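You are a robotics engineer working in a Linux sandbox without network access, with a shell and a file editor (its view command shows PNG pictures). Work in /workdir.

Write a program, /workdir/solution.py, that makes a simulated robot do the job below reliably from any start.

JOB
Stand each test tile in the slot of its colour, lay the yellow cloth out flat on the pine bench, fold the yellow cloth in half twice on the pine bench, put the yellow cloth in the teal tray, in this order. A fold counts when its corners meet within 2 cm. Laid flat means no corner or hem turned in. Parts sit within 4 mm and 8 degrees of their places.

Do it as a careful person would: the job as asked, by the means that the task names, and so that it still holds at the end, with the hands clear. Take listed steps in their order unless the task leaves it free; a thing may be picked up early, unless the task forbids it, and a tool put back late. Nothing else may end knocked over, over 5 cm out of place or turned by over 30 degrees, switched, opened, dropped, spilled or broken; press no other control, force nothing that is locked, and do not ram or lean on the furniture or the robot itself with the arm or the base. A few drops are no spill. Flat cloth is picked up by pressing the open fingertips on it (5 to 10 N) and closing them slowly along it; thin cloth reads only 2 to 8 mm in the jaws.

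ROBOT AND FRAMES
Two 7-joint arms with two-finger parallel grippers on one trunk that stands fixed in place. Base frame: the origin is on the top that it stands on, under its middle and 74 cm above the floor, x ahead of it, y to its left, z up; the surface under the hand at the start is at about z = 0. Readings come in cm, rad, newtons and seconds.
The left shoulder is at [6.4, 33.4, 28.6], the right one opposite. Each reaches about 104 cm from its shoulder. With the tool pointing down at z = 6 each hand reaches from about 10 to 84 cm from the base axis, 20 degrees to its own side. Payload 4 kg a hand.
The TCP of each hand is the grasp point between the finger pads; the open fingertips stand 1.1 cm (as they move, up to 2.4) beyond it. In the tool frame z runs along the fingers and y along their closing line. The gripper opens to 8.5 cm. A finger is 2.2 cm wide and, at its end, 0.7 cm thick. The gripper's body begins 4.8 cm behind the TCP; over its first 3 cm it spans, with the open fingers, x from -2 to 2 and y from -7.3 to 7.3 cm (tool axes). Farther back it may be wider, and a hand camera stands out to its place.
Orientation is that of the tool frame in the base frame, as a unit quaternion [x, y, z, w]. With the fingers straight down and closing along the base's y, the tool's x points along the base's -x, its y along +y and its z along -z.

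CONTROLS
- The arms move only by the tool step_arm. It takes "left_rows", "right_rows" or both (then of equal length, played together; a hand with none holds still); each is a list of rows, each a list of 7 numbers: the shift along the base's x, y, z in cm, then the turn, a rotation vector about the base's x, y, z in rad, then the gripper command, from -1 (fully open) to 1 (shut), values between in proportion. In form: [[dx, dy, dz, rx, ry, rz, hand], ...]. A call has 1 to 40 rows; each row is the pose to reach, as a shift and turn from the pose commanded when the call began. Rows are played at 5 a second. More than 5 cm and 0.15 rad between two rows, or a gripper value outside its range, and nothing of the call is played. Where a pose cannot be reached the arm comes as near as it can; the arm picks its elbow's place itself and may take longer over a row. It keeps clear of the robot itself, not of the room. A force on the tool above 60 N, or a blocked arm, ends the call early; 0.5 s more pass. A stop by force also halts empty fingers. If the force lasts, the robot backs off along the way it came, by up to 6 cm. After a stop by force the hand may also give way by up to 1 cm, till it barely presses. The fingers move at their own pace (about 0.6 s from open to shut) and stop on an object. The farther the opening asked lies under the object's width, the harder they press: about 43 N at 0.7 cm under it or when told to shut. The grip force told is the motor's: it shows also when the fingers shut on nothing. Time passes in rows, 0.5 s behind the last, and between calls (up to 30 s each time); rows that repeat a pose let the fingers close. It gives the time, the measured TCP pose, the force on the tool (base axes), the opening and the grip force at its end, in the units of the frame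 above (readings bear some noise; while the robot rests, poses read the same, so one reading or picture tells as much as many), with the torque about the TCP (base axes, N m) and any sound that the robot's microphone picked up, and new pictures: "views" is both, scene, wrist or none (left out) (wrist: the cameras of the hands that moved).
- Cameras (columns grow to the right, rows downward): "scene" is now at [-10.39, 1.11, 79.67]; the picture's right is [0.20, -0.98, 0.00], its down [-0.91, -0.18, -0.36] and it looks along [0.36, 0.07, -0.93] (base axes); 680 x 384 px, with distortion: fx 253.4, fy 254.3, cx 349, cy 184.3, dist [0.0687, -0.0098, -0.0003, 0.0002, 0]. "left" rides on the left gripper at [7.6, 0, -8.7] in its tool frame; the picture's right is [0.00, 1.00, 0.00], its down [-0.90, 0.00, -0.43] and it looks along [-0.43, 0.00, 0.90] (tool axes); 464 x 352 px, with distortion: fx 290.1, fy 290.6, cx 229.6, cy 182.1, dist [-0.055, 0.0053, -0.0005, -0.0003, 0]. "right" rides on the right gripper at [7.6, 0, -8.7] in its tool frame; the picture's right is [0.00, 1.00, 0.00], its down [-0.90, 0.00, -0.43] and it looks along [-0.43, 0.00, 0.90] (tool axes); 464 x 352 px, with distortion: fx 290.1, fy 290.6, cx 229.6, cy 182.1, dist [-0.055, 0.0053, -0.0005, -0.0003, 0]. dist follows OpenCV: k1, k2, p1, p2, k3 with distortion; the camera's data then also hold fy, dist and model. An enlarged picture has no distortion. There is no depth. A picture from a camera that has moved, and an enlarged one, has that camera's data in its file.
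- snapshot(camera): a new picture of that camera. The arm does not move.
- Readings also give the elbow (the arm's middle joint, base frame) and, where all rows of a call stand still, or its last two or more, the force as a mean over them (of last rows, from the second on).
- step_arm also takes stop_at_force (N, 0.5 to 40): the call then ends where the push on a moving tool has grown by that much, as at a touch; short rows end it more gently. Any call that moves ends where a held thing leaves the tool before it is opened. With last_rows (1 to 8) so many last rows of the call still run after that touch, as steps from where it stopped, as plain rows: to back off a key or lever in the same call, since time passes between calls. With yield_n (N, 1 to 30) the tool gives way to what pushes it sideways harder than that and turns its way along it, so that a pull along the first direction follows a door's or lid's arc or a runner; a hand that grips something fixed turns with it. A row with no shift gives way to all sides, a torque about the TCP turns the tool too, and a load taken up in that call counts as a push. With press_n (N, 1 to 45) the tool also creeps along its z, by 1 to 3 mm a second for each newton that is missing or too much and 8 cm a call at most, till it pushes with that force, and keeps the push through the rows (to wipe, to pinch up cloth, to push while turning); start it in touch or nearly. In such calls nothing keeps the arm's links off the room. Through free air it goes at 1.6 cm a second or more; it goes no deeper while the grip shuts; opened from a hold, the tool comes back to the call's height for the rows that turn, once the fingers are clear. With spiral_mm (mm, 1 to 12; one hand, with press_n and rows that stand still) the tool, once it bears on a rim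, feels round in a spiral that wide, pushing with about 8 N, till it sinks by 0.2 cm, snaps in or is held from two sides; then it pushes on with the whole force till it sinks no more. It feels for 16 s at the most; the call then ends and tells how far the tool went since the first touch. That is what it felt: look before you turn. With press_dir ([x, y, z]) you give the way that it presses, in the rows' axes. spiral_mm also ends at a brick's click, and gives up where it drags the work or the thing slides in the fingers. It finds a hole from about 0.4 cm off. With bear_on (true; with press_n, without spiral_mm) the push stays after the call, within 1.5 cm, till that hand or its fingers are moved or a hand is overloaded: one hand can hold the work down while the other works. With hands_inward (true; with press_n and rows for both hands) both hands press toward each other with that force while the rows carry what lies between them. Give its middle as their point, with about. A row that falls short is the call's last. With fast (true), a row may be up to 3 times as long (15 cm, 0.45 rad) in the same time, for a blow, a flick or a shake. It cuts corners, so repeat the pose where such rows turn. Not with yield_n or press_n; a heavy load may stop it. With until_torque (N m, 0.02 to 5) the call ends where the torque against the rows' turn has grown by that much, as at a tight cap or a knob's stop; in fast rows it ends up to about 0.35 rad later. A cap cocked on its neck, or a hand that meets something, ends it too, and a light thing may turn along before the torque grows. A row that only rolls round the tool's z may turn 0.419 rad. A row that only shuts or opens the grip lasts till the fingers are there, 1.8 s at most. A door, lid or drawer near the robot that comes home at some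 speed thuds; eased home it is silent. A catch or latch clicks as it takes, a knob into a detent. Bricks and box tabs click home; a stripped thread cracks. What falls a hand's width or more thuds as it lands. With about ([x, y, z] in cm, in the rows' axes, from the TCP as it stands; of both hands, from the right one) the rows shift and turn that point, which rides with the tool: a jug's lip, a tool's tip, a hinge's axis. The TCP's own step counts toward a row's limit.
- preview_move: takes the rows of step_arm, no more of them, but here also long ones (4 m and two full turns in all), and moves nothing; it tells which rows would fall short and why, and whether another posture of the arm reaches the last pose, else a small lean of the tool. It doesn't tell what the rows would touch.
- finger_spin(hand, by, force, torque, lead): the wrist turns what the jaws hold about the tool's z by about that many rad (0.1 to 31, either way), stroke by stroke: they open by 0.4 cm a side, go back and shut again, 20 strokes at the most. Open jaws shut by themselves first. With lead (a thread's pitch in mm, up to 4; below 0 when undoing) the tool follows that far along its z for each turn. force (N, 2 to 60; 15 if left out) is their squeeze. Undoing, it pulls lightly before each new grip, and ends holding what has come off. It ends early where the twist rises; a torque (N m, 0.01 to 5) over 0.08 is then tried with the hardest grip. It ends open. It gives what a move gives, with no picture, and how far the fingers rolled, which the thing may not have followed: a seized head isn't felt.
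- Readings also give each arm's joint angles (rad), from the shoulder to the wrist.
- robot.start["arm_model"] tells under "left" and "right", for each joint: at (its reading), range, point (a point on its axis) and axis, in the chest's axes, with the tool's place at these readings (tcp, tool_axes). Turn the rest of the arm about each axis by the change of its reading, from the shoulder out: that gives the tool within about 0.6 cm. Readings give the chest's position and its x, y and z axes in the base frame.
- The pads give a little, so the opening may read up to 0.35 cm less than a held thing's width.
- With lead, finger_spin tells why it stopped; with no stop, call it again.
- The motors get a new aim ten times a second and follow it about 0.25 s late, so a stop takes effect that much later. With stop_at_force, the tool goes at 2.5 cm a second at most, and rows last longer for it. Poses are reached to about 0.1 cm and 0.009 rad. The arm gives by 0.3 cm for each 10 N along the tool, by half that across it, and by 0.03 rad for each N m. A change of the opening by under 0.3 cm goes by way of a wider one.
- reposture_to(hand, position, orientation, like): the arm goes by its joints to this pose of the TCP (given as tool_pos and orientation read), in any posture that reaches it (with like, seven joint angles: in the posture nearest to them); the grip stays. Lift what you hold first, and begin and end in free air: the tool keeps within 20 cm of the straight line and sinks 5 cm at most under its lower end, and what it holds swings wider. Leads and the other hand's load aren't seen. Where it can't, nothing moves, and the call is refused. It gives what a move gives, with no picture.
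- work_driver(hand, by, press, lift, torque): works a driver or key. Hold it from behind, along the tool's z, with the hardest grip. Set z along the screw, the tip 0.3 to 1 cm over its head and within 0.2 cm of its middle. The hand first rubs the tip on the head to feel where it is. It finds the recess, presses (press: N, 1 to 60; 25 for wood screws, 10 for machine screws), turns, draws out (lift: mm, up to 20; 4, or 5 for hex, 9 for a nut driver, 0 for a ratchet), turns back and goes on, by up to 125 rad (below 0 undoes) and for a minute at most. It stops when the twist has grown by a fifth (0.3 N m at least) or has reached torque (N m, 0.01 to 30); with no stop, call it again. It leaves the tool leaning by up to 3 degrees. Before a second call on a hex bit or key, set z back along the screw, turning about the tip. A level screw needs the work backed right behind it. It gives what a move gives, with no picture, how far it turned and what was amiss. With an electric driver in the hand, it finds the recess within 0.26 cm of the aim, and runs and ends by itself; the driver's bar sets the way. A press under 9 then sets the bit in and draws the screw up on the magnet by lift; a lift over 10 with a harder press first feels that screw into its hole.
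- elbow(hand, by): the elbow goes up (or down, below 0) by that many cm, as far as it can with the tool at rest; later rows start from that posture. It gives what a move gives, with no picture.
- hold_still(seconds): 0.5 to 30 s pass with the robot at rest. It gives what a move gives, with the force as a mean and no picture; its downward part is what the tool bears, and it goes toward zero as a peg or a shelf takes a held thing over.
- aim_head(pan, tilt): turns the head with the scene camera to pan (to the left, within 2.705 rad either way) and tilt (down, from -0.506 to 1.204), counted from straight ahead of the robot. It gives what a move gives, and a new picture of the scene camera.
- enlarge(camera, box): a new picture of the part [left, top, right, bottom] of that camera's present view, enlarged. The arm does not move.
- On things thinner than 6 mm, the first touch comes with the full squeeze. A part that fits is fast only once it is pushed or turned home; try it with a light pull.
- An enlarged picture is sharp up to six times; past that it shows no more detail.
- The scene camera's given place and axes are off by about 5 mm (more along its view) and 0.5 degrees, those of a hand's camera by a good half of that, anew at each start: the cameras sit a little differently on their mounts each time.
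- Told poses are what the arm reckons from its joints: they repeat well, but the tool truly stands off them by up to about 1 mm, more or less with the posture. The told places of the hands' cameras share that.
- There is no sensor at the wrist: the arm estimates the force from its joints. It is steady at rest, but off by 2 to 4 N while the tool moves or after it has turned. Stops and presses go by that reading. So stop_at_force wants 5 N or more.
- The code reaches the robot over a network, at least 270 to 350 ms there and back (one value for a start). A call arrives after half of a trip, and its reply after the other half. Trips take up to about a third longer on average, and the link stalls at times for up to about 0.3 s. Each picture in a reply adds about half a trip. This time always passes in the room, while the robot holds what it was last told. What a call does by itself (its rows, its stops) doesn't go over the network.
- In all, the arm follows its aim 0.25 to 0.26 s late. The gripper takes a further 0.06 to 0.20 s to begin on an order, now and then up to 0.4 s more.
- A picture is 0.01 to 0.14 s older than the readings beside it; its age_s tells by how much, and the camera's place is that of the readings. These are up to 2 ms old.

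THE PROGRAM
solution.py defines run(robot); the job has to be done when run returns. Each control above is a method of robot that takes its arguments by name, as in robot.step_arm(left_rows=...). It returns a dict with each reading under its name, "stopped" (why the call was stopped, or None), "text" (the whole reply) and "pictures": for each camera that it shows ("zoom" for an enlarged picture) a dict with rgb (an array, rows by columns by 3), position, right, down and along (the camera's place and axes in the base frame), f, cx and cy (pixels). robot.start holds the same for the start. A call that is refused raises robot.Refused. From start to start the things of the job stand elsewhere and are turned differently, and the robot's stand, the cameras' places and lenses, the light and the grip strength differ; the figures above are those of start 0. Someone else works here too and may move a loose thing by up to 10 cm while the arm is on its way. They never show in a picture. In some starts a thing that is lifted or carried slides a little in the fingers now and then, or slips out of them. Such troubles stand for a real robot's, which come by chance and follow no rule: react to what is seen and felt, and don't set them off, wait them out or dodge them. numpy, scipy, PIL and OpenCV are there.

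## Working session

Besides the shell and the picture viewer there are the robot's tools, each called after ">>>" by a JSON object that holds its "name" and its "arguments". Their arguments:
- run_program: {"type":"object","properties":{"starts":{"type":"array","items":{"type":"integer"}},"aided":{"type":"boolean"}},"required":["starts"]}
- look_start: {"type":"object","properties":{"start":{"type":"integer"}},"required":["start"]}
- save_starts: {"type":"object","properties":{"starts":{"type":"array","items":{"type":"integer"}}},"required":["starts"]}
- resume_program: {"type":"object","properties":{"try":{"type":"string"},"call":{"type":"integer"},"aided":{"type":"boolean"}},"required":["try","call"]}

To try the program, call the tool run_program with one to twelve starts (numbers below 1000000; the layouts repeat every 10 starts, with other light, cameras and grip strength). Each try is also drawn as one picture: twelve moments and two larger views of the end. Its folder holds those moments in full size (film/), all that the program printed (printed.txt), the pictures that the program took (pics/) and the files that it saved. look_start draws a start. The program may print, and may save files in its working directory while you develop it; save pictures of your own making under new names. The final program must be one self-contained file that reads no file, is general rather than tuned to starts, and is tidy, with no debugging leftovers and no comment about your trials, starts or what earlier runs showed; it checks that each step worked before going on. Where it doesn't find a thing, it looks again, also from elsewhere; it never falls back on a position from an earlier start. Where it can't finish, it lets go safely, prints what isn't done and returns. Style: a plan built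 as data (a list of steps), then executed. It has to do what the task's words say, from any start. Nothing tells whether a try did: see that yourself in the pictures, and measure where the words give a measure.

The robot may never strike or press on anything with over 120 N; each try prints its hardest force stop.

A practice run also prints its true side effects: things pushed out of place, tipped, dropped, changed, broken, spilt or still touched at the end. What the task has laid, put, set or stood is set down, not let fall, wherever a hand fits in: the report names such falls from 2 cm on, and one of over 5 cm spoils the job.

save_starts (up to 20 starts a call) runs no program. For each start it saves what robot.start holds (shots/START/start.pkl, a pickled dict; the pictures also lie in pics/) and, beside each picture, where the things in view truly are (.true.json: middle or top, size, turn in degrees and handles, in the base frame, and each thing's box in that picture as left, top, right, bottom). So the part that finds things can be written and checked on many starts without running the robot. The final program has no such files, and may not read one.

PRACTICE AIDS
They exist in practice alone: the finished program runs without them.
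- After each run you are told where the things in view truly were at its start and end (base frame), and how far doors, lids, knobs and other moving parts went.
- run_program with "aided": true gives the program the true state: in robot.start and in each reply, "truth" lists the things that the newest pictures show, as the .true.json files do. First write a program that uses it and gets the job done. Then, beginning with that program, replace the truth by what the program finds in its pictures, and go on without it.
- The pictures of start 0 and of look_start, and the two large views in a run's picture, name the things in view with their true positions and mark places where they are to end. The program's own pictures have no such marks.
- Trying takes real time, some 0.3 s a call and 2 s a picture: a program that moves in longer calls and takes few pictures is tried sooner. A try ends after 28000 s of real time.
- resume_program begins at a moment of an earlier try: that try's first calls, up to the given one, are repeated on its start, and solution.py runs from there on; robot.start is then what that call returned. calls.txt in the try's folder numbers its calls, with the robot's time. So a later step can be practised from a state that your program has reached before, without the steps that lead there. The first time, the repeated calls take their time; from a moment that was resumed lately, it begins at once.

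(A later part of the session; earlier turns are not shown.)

>>> {"name": "run_program", "arguments": {"starts": [0,1,2,3,4,5,6,7,8,9,10,11], "aided": true}}

```text
start 0: the program ran to its end; ended at 454 s after 131 calls; force stops 0; side effects: none; picture: runs/016_start0/film.png
truly, at the start (base frame, cm): curing rest middle [38.8, -63.7, 2.3], turned 99.0 degrees; green test tile middle [38.0, -77.0, 3.9], turned 99.0 degrees; red test tile middle [49.1, -75.3, 3.9], turned 99.0 degrees; cream test tile middle [32.5, -77.9, 3.9], turned 99.0 degrees; blue test tile middle [43.6, -76.2, 3.9], turned 99.0 degrees; yellow cloth middle [23.9, -14.1, 1.7], its own corners [[25.1, -12.3, 1.4], [36.3, -14.5, 0.9], [19.9, -20.1, 0.1], [12.4, -9.5, 0.1]], 28% lying open; pine bench top [17.0, -24.2, 0.0], turned -90.0 degrees; linen tray top [46.9, -17.4, 0.4], turned 89.0 degrees; curing leaflet middle [3.8, -61.2, 13.3], turned 95.0 degrees; teal tray middle [46.9, -17.4, 1.3], turned 89.0 degrees; curing board middle [39.7, -69.7, 0.5], turned 99.0 degrees; blue work shorts middle [40.1, 16.9, 3.4], its own corners (two of the hem, then the upper outer ends) [[44.7, 15.9, 0.1], [43.8, 28.8, 0.1], [33.4, 28.7, 0.6], [30.8, 13.9, 0.2]], the middle of its top edge [38.1, 24.5, 0.1], 18% lying open
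truly, at the end (base frame, cm): curing rest middle [40.2, -63.9, 2.3], turned 97.0 degrees; yellow cloth middle [40.3, -14.4, 0.2], its own corners [[52.7, -28.7, 0.1], [27.4, -26.3, 0.1], [27.6, -0.6, 0.1], [53.8, -2.1, 0.1]], 91% lying open; pine bench top [17.0, -24.2, 0.0], turned -90.0 degrees; blue work shorts middle [40.1, 16.9, 3.4], its own corners (two of the hem, then the upper outer ends) [[44.7, 15.9, 0.1], [43.8, 28.8, 0.1], [33.4, 28.7, 0.6], [30.8, 13.9, 0.2]], the middle of its top edge [38.1, 24.5, 0.1], 18% lying open; teal tray middle [46.8, -43.3, 1.3], turned 89.0 degrees
tiles: Trouble('the green tile does not go into its slot')
cloth: Trouble('the cloth does not come to lie flat')

start 1: the program ran to its end; ended at 423 s after 115 calls; force stops 0; side effects: none; picture: runs/016_start1/film.png
truly, at the start (base frame, cm): curing rest middle [37.5, -77.3, 2.3], turned 85.0 degrees; green test tile middle [33.5, -90.0, 3.9], turned 85.0 degrees; red test tile middle [44.6, -91.0, 3.9], turned 85.0 degrees; cream test tile middle [27.9, -89.4, 3.9], turned 85.0 degrees; blue test tile middle [39.1, -90.5, 3.9], turned 85.0 degrees; yellow cloth middle [23.9, -29.1, 1.7], its own corners [[25.1, -27.3, 1.4], [36.3, -29.5, 0.9], [19.9, -35.1, 0.1], [12.4, -24.5, 0.1]], 28% lying open; pine bench top [17.0, -39.2, 0.0], turned -90.0 degrees; linen tray top [46.8, -30.9, 0.4], turned 93.0 degrees; curing leaflet middle [9.1, -81.9, 13.3], turned 91.0 degrees; blue work shorts middle [40.1, 1.9, 3.4], its own corners (two of the hem, then the upper outer ends) [[44.7, 0.9, 0.1], [43.8, 13.8, 0.1], [33.4, 13.7, 0.6], [30.8, -1.1, 0.2]], the middle of its top edge [38.1, 9.5, 0.1], 18% lying open; teal tray middle [46.8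, -30.9, 1.3], turned 93.0 degrees; curing board middle [36.9, -83.3, 0.5], turned 85.0 degrees
truly, at the end (base frame, cm): curing rest middle [39.1, -78.8, 2.3], turned 79.0 degrees; green test tile middle [33.5, -90.3, 3.9], turned 83.0 degrees; red test tile middle [44.7, -91.1, 3.9], turned 84.0 degrees; cream test tile middle [27.9, -89.5, 3.9], turned 84.0 degrees; blue test tile middle [39.1, -90.6, 3.9], turned 84.0 degrees; yellow cloth middle [30.8, -29.4, 1.2], its own corners [[40.8, -20.9, 0.1], [40.8, -31.7, 0.1], [33.1, -30.0, 0.9], [24.0, -27.4, 2.6]], 32% lying open; pine bench top [17.0, -39.2, 0.0], turned -90.0 degrees; linen tray top [46.7, -58.3, 0.4], turned 93.0 degrees; blue work shorts middle [40.1, 1.9, 3.4], its own corners (two of the hem, then the upper outer ends) [[44.7, 0.9, 0.1], [43.8, 13.8, 0.1], [33.4, 13.7, 0.6], [30.8, -1.1, 0.2]], the middle of its top edge [38.1, 9.5, 0.1], 18% lying open
tiles: Trouble('the green tile does not go into its slot')
cloth: Trouble('the cloth does not come to lie flat')

start 2: the program ran to its end; ended at 397 s after 122 calls; force stops 0; side effects: linen tray tipped; picture: runs/016_start2/film.png
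truly, at the start (base frame, cm): curing rest middle [41.4, -61.9, 2.3], turned 82.0 degrees; green test tile middle [36.8, -74.4, 3.9], turned 82.0 degrees; red test tile middle [47.9, -76.0, 3.9], turned 82.0 degrees; cream test tile middle [31.2, -73.6, 3.9], turned 82.0 degrees; blue test tile middle [42.3, -75.2, 3.9], turned 82.0 degrees; yellow cloth middle [23.9, -14.1, 1.7], its own corners [[25.1, -12.3, 1.4], [36.4, -14.5, 0.9], [19.9, -20.1, 0.1], [12.4, -9.5, 0.1]], 28% lying open; pine bench top [17.0, -24.2, 0.0], turned -90.0 degrees; linen tray top [45.5, -18.0, 0.4], turned 90.0 degrees; curing leaflet middle [10.6, -63.7, 13.3], turned 100.0 degrees; teal tray middle [45.5, -18.0, 1.3], turned 90.0 degrees; blue work shorts middle [40.1, 16.9, 3.4], its own corners (two of the hem, then the upper outer ends) [[44.7, 15.9, 0.1], [43.8, 28.8, 0.1], [33.4, 28.7, 0.6], [30.8, 13.9, 0.2]], the middle of its top edge [38.1, 24.5, 0.1], 18% lying open; curing board middle [40.5, -67.9, 0.5], turned 82.0 degrees
truly, at the end (base frame, cm): curing rest middle [42.4, -62.1, 2.3], turned 80.0 degrees; green test tile middle [36.8, -74.5, 3.9], turned 83.0 degrees; red test tile middle [47.9, -76.0, 3.9], turned 82.0 degrees; cream test tile middle [31.2, -73.6, 3.9], turned 82.0 degrees; blue test tile middle [42.3, -75.2, 3.9], turned 82.0 degrees; yellow cloth middle [41.9, -13.5, 0.4], its own corners [[57.1, -5.4, 0.1], [47.2, -15.1, 3.2], [29.7, -25.4, 0.8], [31.4, 1.1, 0.1]], 74% lying open; pine bench top [17.0, -24.2, 0.0], turned -90.0 degrees; linen tray top [107.8, 35.1, -71.9], turned 9.0 degrees; blue work shorts middle [40.1, 16.9, 3.4], its own corners (two of the hem, then the upper outer ends) [[44.7, 15.9, 0.1], [43.8, 28.8, 0.1], [33.4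, 28.7, 0.6], [30.8, 13.9, 0.2]], the middle of its top edge [38.1, 24.5, 0.1], 18% lying open
tiles: Trouble('the green tile does not go into its slot')
cloth: Trouble('the cloth does not come to lie flat')

start 3: the program ran to its end; ended at 499 s after 144 calls; force stops 0; side effects: none; picture: runs/016_start3/film.png
truly, at the start (base frame, cm): curing rest middle [42.1, -60.9, 2.3], turned 88.0 degrees; green test tile middle [38.8, -73.8, 3.9], turned 88.0 degrees; red test tile middle [50.0, -74.2, 3.9], turned 88.0 degrees; cream test tile middle [33.2, -73.6, 3.9], turned 88.0 degrees; blue test tile middle [44.4, -74.0, 3.9], turned 88.0 degrees; yellow cloth middle [23.9, -14.1, 1.7], its own corners [[25.1, -12.3, 1.4], [36.3, -14.5, 0.9], [19.9, -20.1, 0.1], [12.4, -9.5, 0.1]], 28% lying open; pine bench top [17.0, -24.2, 0.0], turned -90.0 degrees; linen tray top [47.2, -14.5, 0.4], turned 89.0 degrees; curing leaflet middle [8.7, -62.9, 13.3], turned 109.0 degrees; curing board middle [41.9, -66.9, 0.5], turned 88.0 degrees; teal tray middle [47.2, -14.5, 1.3], turned 89.0 degrees; blue work shorts middle [40.1, 16.9, 3.4], its own corners (two of the hem, then the upper outer ends) [[44.7, 15.9, 0.1], [43.8, 28.8, 0.1], [33.4, 28.7, 0.6], [30.8, 13.9, 0.2]], the middle of its top edge [38.1, 24.5, 0.1], 18% lying open
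truly, at the end (base frame, cm): green test tile middle [38.5, -73.9, 3.9], turned 89.0 degrees; red test tile middle [50.0, -74.3, 3.9], turned 88.0 degrees; cream test tile middle [33.2, -73.6, 3.9], turned 88.0 degrees; blue test tile middle [44.4, -74.0, 3.9], turned 88.0 degrees; yellow cloth middle [39.8, -13.1, 0.3], its own corners [[28.7, -27.5, 0.1], [26.7, -1.3, 0.1], [52.0, 1.3, 0.9], [53.4, -25.6, 0.2]], 90% lying open; pine bench top [17.0, -24.2, 0.0], turned -90.0 degrees; blue work shorts middle [40.1, 16.9, 3.4], its own corners (two of the hem, then the upper outer ends) [[44.7, 15.9, 0.1], [43.8, 28.8, 0.1], [33.4, 28.7, 0.6], [30.8, 13.9, 0.2]], the middle of its top edge [38.1, 24.5, 0.1], 18% lying open; teal tray middle [47.2, -43.0, 1.3], turned 89.0 degrees; curing leaflet middle [8.7, -62.9, 13.3], turned 109.0 degrees; curing board middle [41.9, -66.9, 0.5], turned 88.0 degrees
tiles: Trouble('the green tile does not go into its slot')
cloth: Trouble('the cloth does not come to lie flat')

start 4: the program ran to its end; ended at 382 s after 107 calls; force stops 0; side effects: none; picture: runs/016_start4/film.png
truly, at the start (base frame, cm): curing rest middle [37.9, -75.8, 2.3], turned 92.0 degrees; green test tile middle [35.6, -88.8, 3.9], turned 92.0 degrees; red test tile middle [46.8, -88.4, 3.9], turned 92.0 degrees; cream test tile middle [30.0, -89.1, 3.9], turned 92.0 degrees; blue test tile middle [41.2, -88.6, 3.9], turned 92.0 degrees; yellow cloth middle [23.9, -29.1, 1.7], its own corners [[25.1, -27.3, 1.4], [36.3, -29.6, 1.0], [19.9, -35.1, 0.1], [12.4, -24.5, 0.1]], 28% lying open; pine bench top [17.0, -39.2, 0.0], turned -90.0 degrees; linen tray top [45.7, -33.0, 0.4], turned 88.0 degrees; curing leaflet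 middle [5.8, -74.9, 13.3], turned 104.0 degrees; blue work shorts middle [40.1, 1.9, 3.4], its own corners (two of the hem, then the upper outer ends) [[44.7, 0.9, 0.1], [43.8, 13.8, 0.1], [33.4, 13.7, 0.6], [30.8, -1.1, 0.2]], the middle of its top edge [38.1, 9.5, 0.1], 18% lying open; curing board middle [38.1, -81.7, 0.5], turned 92.0 degrees
truly, at the end (base frame, cm): curing rest middle [39.6, -76.7, 2.3], turned 86.0 degrees; yellow cloth middle [23.7, -29.3, 1.4], its own corners [[25.4, -27.6, 0.9], [36.5, -28.7, 0.1], [17.4, -33.5, 0.1], [10.3, -27.2, 0.1]], 26% lying open; pine bench top [17.0, -39.2, 0.0], turned -90.0 degrees; teal tray middle [45.7, -57.4, 1.3], turned 88.0 degrees; blue work shorts middle [40.1, 1.9, 3.4], its own corners (two of the hem, then the upper outer ends) [[44.7, 0.9, 0.1], [43.8, 13.8, 0.1], [33.4, 13.7, 0.6], [30.8, -1.1, 0.2]], the middle of its top edge [38.1, 9.5, 0.1], 18% lying open
tiles: Trouble('the green tile does not go into its slot')
cloth: Trouble('the cloth does not come to lie flat')

start 5: the program ran to its end; ended at 428 s after 134 calls; force stops 0; side effects: none; picture: runs/016_start5/film.png
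truly, at the start (base frame, cm): curing rest middle [42.7, -63.4, 2.3], turned 60.0 degrees; green test tile middle [33.7, -73.3, 3.9], turned 60.0 degrees; red test tile middle [43.4, -78.9, 3.9], turned 60.0 degrees; cream test tile middle [28.9, -70.4, 3.9], turned 60.0 degrees; blue test tile middle [38.6, -76.1, 3.9], turned 60.0 degrees; yellow cloth middle [23.9, -14.1, 1.7], its own corners [[25.1, -12.3, 1.4], [36.4, -14.5, 0.9], [19.9, -20.1, 0.1], [12.4, -9.5, 0.1]], 28% lying open; pine bench top [17.0, -24.2, 0.0], turned -90.0 degrees; linen tray top [45.5, -18.0, 0.4], turned 90.0 degrees; curing leaflet middle [9.7, -67.9, 13.3], turned 94.0 degrees; curing board middle [39.7, -68.6, 0.5], turned 60.0 degrees; teal tray middle [45.5, -18.0, 1.3], turned 90.0 degrees; blue work shorts middle [40.1, 16.9, 3.4], its own corners (two of the hem, then the upper outer ends) [[44.7, 15.9, 0.1], [43.8, 28.8, 0.1], [33.4, 28.7, 0.6], [30.8, 13.9, 0.2]], the middle of its top edge [38.1, 24.5, 0.1], 18% lying open
truly, at the end (base frame, cm): curing rest middle [42.4, -63.7, 2.3], turned 59.0 degrees; green test tile middle [33.4, -73.3, 3.9], turned 59.0 degrees; red test tile middle [43.4, -78.9, 3.9], turned 60.0 degrees; cream test tile middle [28.9, -70.4, 3.9], turned 60.0 degrees; blue test tile middle [38.6, -76.1, 3.9], turned 60.0 degrees; yellow cloth middle [38.6, -1.8, 1.3], its own corners [[36.5, -2.0, 1.2], [30.3, -1.5, 0.1], [38.3, -3.1, 0.1], [54.9, -0.9, 0.9]], 44% lying open; pine bench top [17.0, -24.2, 0.0], turned -90.0 degrees; linen tray top [55.5, -15.3, 0.4], turned 2.0 degrees; teal tray middle [55.5, -15.3, 1.3], turned 2.0 degrees; blue work shorts middle [40.1, 16.9, 3.4], its own corners (two of the hem, then the upper outer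 ends) [[44.7, 15.9, 0.1], [43.8, 28.8, 0.1], [33.4, 28.7, 0.6], [30.8, 13.9, 0.2]], the middle of its top edge [38.1, 24.5, 0.1], 18% lying open
tiles: Trouble('the green tile does not go into its slot')
cloth: Trouble('the cloth does not come to lie flat')

start 6: the program ran to its end; ended at 485 s after 136 calls; force stops 0; side effects: none; picture: runs/016_start6/film.png
truly, at the start (base frame, cm): curing rest middle [41.9, -60.8, 2.3], turned 88.0 degrees; green test tile middle [38.6, -73.7, 3.9], turned 88.0 degrees; red test tile middle [49.8, -74.1, 3.9], turned 88.0 degrees; cream test tile middle [33.0, -73.5, 3.9], turned 88.0 degrees; blue test tile middle [44.2, -73.9, 3.9], turned 88.0 degrees; yellow cloth middle [23.9, -14.1, 1.7], its own corners [[25.1, -12.3, 1.4], [36.3, -14.5, 0.9], [19.9, -20.1, 0.1], [12.4, -9.5, 0.1]], 28% lying open; pine bench top [17.0, -24.2, 0.0], turned -90.0 degrees; linen tray top [45.5, -18.0, 0.4], turned 90.0 degrees; curing leaflet middle [13.5, -63.6, 13.3], turned 87.0 degrees; teal tray middle [45.5, -18.0, 1.3], turned 90.0 degrees; curing board middle [41.7, -66.8, 0.5], turned 88.0 degrees; blue work shorts middle [40.1, 16.9, 3.4], its own corners (two of the hem, then the upper outer ends) [[44.7, 15.9, 0.1], [43.8, 28.8, 0.1], [33.4, 28.7, 0.6], [30.8, 13.9, 0.2]], the middle of its top edge [38.1, 24.5, 0.1], 18% lying open
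truly, at the end (base frame, cm): curing rest middle [41.0, -62.8, 2.3], turned 83.0 degrees; green test tile middle [38.5, -73.8, 3.9], turned 86.0 degrees; red test tile middle [49.8, -74.2, 3.9], turned 88.0 degrees; cream test tile middle [33.0, -73.5, 3.9], turned 88.0 degrees; blue test tile middle [44.2, -74.0, 3.9], turned 88.0 degrees; yellow cloth middle [38.9, -14.4, 0.8], its own corners [[50.2, -29.1, 2.1], [31.0, -25.0, 0.1], [31.0, -0.3, 0.1], [52.7, -3.3, 0.1]], 79% lying open; pine bench top [17.0, -24.2, 0.0], turned -90.0 degrees; linen tray top [55.7, -17.3, 0.4], turned -8.0 degrees; teal tray middle [55.7, -17.3, 1.3], turned -8.0 degrees; blue work shorts middle [40.1, 16.9, 3.4], its own corners (two of the hem, then the upper outer ends) [[44.7, 15.9, 0.1], [43.8, 28.8, 0.1], [33.4, 28.7, 0.6], [30.8, 13.9, 0.2]], the middle of its top edge [38.1, 24.5, 0.1], 18% lying open; curing board middle [41.7, -66.8, 0.5], turned 88.0 degrees
tiles: Trouble('the green tile does not go into its slot')
cloth: Trouble('the cloth does not come to lie flat')

start 7: the program ran to its end; ended at 428 s after 140 calls; force stops 0; side effects: none; picture: runs/016_start7/film.png
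truly, at the start (base frame, cm): curing rest middle [39.8, -63.8, 2.3], turned 96.0 degrees; green test tile middle [38.4, -77.0, 3.9], turned 96.0 degrees; red test tile middle [49.5, -75.8, 3.9], turned 96.0 degrees; cream test tile middle [32.8, -77.6, 3.9], turned 96.0 degrees; blue test tile middle [43.9, -76.4, 3.9], turned 96.0 degrees; yellow cloth middle [23.9, -14.1, 1.7], its own corners [[25.1, -12.3, 1.4], [36.3, -14.5, 0.9], [19.9, -20.1, 0.1], [12.4, -9.5, 0.1]], 28% lying open; pine bench top [17.0, -24.2, 0.0], turned -90.0 degrees; linen tray top [46.8, -17.4, 0.4], turned 92.0 degrees; curing leaflet middle [7.5, -63.2, 13.3], turned 80.0 degrees; teal tray middle [46.8, -17.4, 1.3], turned 92.0 degrees; blue work shorts middle [40.1, 16.9, 3.4], its own corners (two of the hem, then the upper outer ends) [[44.7, 15.9, 0.1], [43.8, 28.8, 0.1], [33.4, 28.7, 0.6], [30.8, 13.9, 0.2]], the middle of its top edge [38.1, 24.5, 0.1], 18% lying open; curing board middle [40.4, -69.7, 0.5], turned 96.0 degrees
truly, at the end (base frame, cm): curing rest middle [39.7, -64.0, 2.3], turned 95.0 degrees; green test tile middle [37.8, -77.1, 3.9], turned 93.0 degrees; red test tile middle [49.5, -75.9, 3.9], turned 96.0 degrees; cream test tile middle [32.8, -77.6, 3.9], turned 96.0 degrees; blue test tile middle [43.9, -76.4, 3.9], turned 96.0 degrees; yellow cloth middle [40.4, -14.6, 0.2], its own corners [[54.2, -21.0, 0.1], [27.0, -21.4, 0.4], [26.8, -21.0, 0.3], [54.1, -20.7, 0.1]], 51% lying open; pine bench top [17.0, -24.2, 0.0], turned -90.0 degrees; blue work shorts middle [40.1, 16.9, 3.4], its own corners (two of the hem, then the upper outer ends) [[44.7, 15.9, 0.1], [43.8, 28.8, 0.1], [33.4, 28.7, 0.6], [30.8, 13.9, 0.2]], the middle of its top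 edge [38.1, 24.5, 0.1], 18% lying open; teal tray middle [46.9, -43.2, 1.3], turned 92.0 degrees
tiles: Trouble('the green tile does not go into its slot')
flat 6 383.0 open 0.99 sides [26.8, 27.4, 27.4, 27.2] diag 38.5 38.4 z [0.1, 0.1, 0.1, 0.1]
cloth: Trouble('the cloth is not to be seen')

start 8: the program ran to its end; ended at 295 s after 82 calls; force stops 1, the hardest at 62 N; side effects: none; picture: runs/016_start8/film.png
truly, at the start (base frame, cm): curing rest middle [38.5, -77.0, 2.3], turned 88.0 degrees; green test tile middle [35.4, -90.0, 3.9], turned 88.0 degrees; red test tile middle [46.5, -90.3, 3.9], turned 88.0 degrees; cream test tile middle [29.8, -89.8, 3.9], turned 88.0 degrees; blue test tile middle [40.9, -90.1, 3.9], turned 88.0 degrees; yellow cloth middle [23.9, -29.1, 1.7], its own corners [[25.1, -27.3, 1.4], [36.5, -29.5, 0.9], [19.9, -35.1, 0.1], [12.4, -24.5, 0.1]], 28% lying open; pine bench top [17.0, -39.2, 0.0], turned -90.0 degrees; linen tray top [45.9, -34.2, 0.4], turned 93.0 degrees; curing leaflet middle [3.4, -68.5, 13.3], turned 105.0 degrees; blue work shorts middle [40.1, 1.9, 3.4], its own corners (two of the hem, then the upper outer ends) [[44.7, 0.9, 0.1], [43.8, 13.8, 0.1], [33.4, 13.7, 0.6], [30.8, -1.1, 0.2]], the middle of its top edge [38.1, 9.5, 0.1], 18% lying open; teal tray middle [45.9, -34.2, 1.3], turned 93.0 degrees; curing board middle [38.3, -83.0, 0.5], turned 88.0 degrees
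truly, at the end (base frame, cm): curing rest middle [38.2, -77.3, 2.3], turned 87.0 degrees; cream test tile middle [29.8, -89.8, 3.9], turned 88.0 degrees; yellow cloth middle [41.4, -26.0, 0.7], its own corners [[53.2, -39.8, 0.5], [53.0, -14.6, 0.1], [29.4, -12.1, 0.1], [26.8, -38.3, 0.2]], 88% lying open; pine bench top [17.0, -39.2, 0.0], turned -90.0 degrees; linen tray top [51.1, -42.1, 0.4], turned 25.0 degrees; teal tray middle [51.1, -42.1, 1.3], turned 25.0 degrees; blue work shorts middle [40.1, 1.9, 3.4], its own corners (two of the hem, then the upper outer ends) [[44.7, 0.9, 0.1], [43.8, 13.8, 0.1], [33.4, 13.7, 0.6], [30.8, -1.1, 0.2]], the middle of its top edge [38.1, 9.5, 0.1], 18% lying open; curing leaflet middle [3.4, -68.5, 13.3], turned 105.0 degrees
tiles: Trouble('the green tile does not go into its slot')
cloth: Trouble('the cloth does not come to lie flat')

start 9: the program ran to its end; ended at 464 s after 133 calls; force stops 0; side effects: none; picture: runs/016_start9/film.png
truly, at the start (base frame, cm): curing rest middle [38.6, -63.2, 2.3], turned 84.0 degrees; green test tile middle [34.3, -75.8, 3.9], turned 84.0 degrees; red test tile middle [45.5, -77.1, 3.9], turned 84.0 degrees; cream test tile middle [28.8, -75.2, 3.9], turned 84.0 degrees; blue test tile middle [39.9, -76.4, 3.9], turned 84.0 degrees; yellow cloth middle [23.9, -14.1, 1.7], its own corners [[25.1, -12.3, 1.4], [36.3, -14.5, 0.9], [19.9, -20.1, 0.1], [12.4, -9.5, 0.1]], 28% lying open; pine bench top [17.0, -24.2, 0.0], turned -90.0 degrees; linen tray top [46.8, -18.6, 0.4], turned 92.0 degrees; curing leaflet middle [1.5, -63.5, 13.3], turned 71.0 degrees; teal tray middle [46.8, -18.6, 1.3], turned 92.0 degrees; curing board middle [37.9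, -69.2, 0.5], turned 84.0 degrees; blue work shorts middle [40.1, 16.9, 3.4], its own corners (two of the hem, then the upper outer ends) [[44.7, 15.9, 0.1], [43.8, 28.8, 0.1], [33.4, 28.7, 0.6], [30.8, 13.9, 0.2]], the middle of its top edge [38.1, 24.5, 0.1], 18% lying open
truly, at the end (base frame, cm): curing rest middle [39.2, -65.1, 2.3], turned 79.0 degrees; green test tile middle [34.6, -76.0, 3.9], turned 83.0 degrees; red test tile middle [45.5, -77.1, 3.9], turned 83.0 degrees; cream test tile middle [28.8, -75.2, 3.9], turned 83.0 degrees; blue test tile middle [39.9, -76.5, 3.9], turned 83.0 degrees; yellow cloth middle [36.9, -5.9, 1.4], its own corners [[30.3, 4.9, 0.1], [49.6, -2.1, 0.6], [33.9, -12.9, 0.1], [29.5, -6.7, 0.1]], 36% lying open; pine bench top [17.0, -24.2, 0.0], turned -90.0 degrees; linen tray top [46.8, -43.6, 0.4], turned 92.0 degrees; blue work shorts middle [40.1, 16.9, 3.4], its own corners (two of the hem, then the upper outer ends) [[44.7, 15.9, 0.1], [43.8, 28.8, 0.1], [33.4, 28.7, 0.6], [30.8, 13.9, 0.2]], the middle of its top edge [38.1, 24.5, 0.1], 18% lying open; teal tray middle [46.8, -43.6, 1.3], turned 92.0 degrees
tiles: Trouble('the green tile does not go into its slot')
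cloth: Trouble('the cloth does not come to lie flat')

start 10: the program ran to its end; ended at 465 s after 130 calls; force stops 0; side effects: none; picture: runs/016_start10/film.png
truly, at the start (base frame, cm): curing rest middle [38.8, -63.7, 2.3], turned 99.0 degrees; green test tile middle [38.0, -77.0, 3.9], turned 99.0 degrees; red test tile middle [49.1, -75.3, 3.9], turned 99.0 degrees; cream test tile middle [32.5, -77.9, 3.9], turned 99.0 degrees; blue test tile middle [43.6, -76.2, 3.9], turned 99.0 degrees; yellow cloth middle [23.9, -14.1, 1.7], its own corners [[25.1, -12.3, 1.4], [36.3, -14.5, 0.9], [19.9, -20.1, 0.1], [12.4, -9.5, 0.1]], 28% lying open; pine bench top [17.0, -24.2, 0.0], turned -90.0 degrees; linen tray top [46.9, -17.4, 0.4], turned 89.0 degrees; curing leaflet middle [3.8, -61.2, 13.3], turned 95.0 degrees; blue work shorts middle [40.1, 16.9, 3.4], its own corners (two of the hem, then the upper outer ends) [[44.7, 15.9, 0.1], [43.8, 28.8, 0.1], [33.4, 28.7, 0.6], [30.8, 13.9, 0.2]], the middle of its top edge [38.1, 24.5, 0.1], 18% lying open; teal tray middle [46.9, -17.4, 1.3], turned 89.0 degrees; curing board middle [39.7, -69.7, 0.5], turned 99.0 degrees
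truly, at the end (base frame, cm): curing rest middle [38.1, -64.9, 2.3], turned 95.0 degrees; green test tile middle [37.9, -76.3, 3.9], turned 95.0 degrees; cream test tile middle [32.5, -77.9, 3.9], turned 99.0 degrees; blue test tile middle [43.6, -76.2, 3.9], turned 99.0 degrees; yellow cloth middle [39.9, -14.2, 0.2], its own corners [[26.9, -26.8, 0.7], [52.2, -28.2, 0.1], [53.8, -1.4, 0.1], [27.5, 0.0, 0.4]], 96% lying open; pine bench top [17.0, -24.2, 0.0], turned -90.0 degrees; blue work shorts middle [40.1, 16.9, 3.4], its own corners (two of the hem, then the upper outer ends) [[44.7, 15.9, 0.1], [43.8, 28.8, 0.1], [33.4, 28.7, 0.6], [30.8, 13.9, 0.2]], the middle of its top edge [38.1, 24.5, 0.1], 18% lying open; teal tray middle [46.9, -43.5, 1.3], turned 88.0 degrees; curing leaflet middle [0.6, -61.3, 13.3], turned 93.0 degrees
tiles: Trouble('the green tile does not go into its slot')
cloth: Trouble('the cloth does not come to lie flat')

start 11: the program ran to its end; ended at 407 s after 128 calls; force stops 0; side effects: none; picture: runs/016_start11/film.png
truly, at the start (base frame, cm): curing rest middle [37.5, -77.3, 2.3], turned 85.0 degrees; green test tile middle [33.5, -90.0, 3.9], turned 85.0 degrees; red test tile middle [44.6, -91.0, 3.9], turned 85.0 degrees; cream test tile middle [27.9, -89.4, 3.9], turned 85.0 degrees; blue test tile middle [39.1, -90.5, 3.9], turned 85.0 degrees; yellow cloth middle [23.9, -29.1, 1.7], its own corners [[25.1, -27.3, 1.4], [36.3, -29.5, 0.9], [19.9, -35.1, 0.1], [12.4, -24.5, 0.1]], 28% lying open; pine bench top [17.0, -39.2, 0.0], turned -90.0 degrees; linen tray top [46.8, -30.9, 0.4], turned 93.0 degrees; curing leaflet middle [9.1, -81.9, 13.3], turned 91.0 degrees; blue work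 shorts middle [40.1, 1.9, 3.4], its own corners (two of the hem, then the upper outer ends) [[44.7, 0.9, 0.1], [43.8, 13.8, 0.1], [33.4, 13.7, 0.6], [30.8, -1.1, 0.2]], the middle of its top edge [38.1, 9.5, 0.1], 18% lying open; curing board middle [36.9, -83.3, 0.5], turned 85.0 degrees; teal tray middle [46.8, -30.9, 1.3], turned 93.0 degrees
truly, at the end (base frame, cm): curing rest middle [37.1, -78.0, 2.3], turned 83.0 degrees; green test tile middle [33.5, -90.1, 3.9], turned 87.0 degrees; red test tile middle [44.6, -91.1, 3.9], turned 85.0 degrees; cream test tile middle [27.9, -89.5, 3.9], turned 85.0 degrees; blue test tile middle [39.1, -90.5, 3.9], turned 85.0 degrees; yellow cloth middle [42.4, -27.7, 0.3], its own corners [[55.4, -41.3, 0.2], [51.7, -15.0, 0.1], [29.4, -14.1, 0.1], [30.7, -40.4, 2.2]], 89% lying open; pine bench top [17.0, -39.2, 0.0], turned -90.0 degrees; linen tray top [46.8, -57.9, 0.4], turned 93.0 degrees; teal tray middle [46.8, -57.9, 1.3], turned 93.0 degrees; blue work shorts middle [40.1, 1.9, 3.4], its own corners (two of the hem, then the upper outer ends) [[44.7, 0.9, 0.1], [43.8, 13.8, 0.1], [33.4, 13.7, 0.6], [30.8, -1.1, 0.2]], the middle of its top edge [38.1, 9.5, 0.1], 18% lying open
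tiles: Trouble('the green tile does not go into its slot')
cloth: Trouble('the cloth does not come to lie flat')
```

```bash
cd /workdir; ls; ls src dev; wc -l src/*.py
```

```text
__pycache__
dev
pics
runs
shots
solution.py
src
start0
tmp
dev:
base.py
build.sh
col.py
draw.py
e1.py
e10.py
e11.py
e2.py
e3.py
e4.py
e5.py
e6.py
e7.py
e8.py
e9.py
hooks.py
ids.py
ids_gen.py
lib.py
mock.py
mont.py
t1.py
t2.py
t3.py
vis.py
x1.py

src:
10_motion.py
20_vision.py
30_shape.py
40_parts.py
50_job.py
55_tiles.py
60_cloth.py
  243 src/10_motion.py
  150 src/20_vision.py
   78 src/30_shape.py
  155 src/40_parts.py
   99 src/50_job.py
  119 src/55_tiles.py
  230 src/60_cloth.py
 1074 total
```

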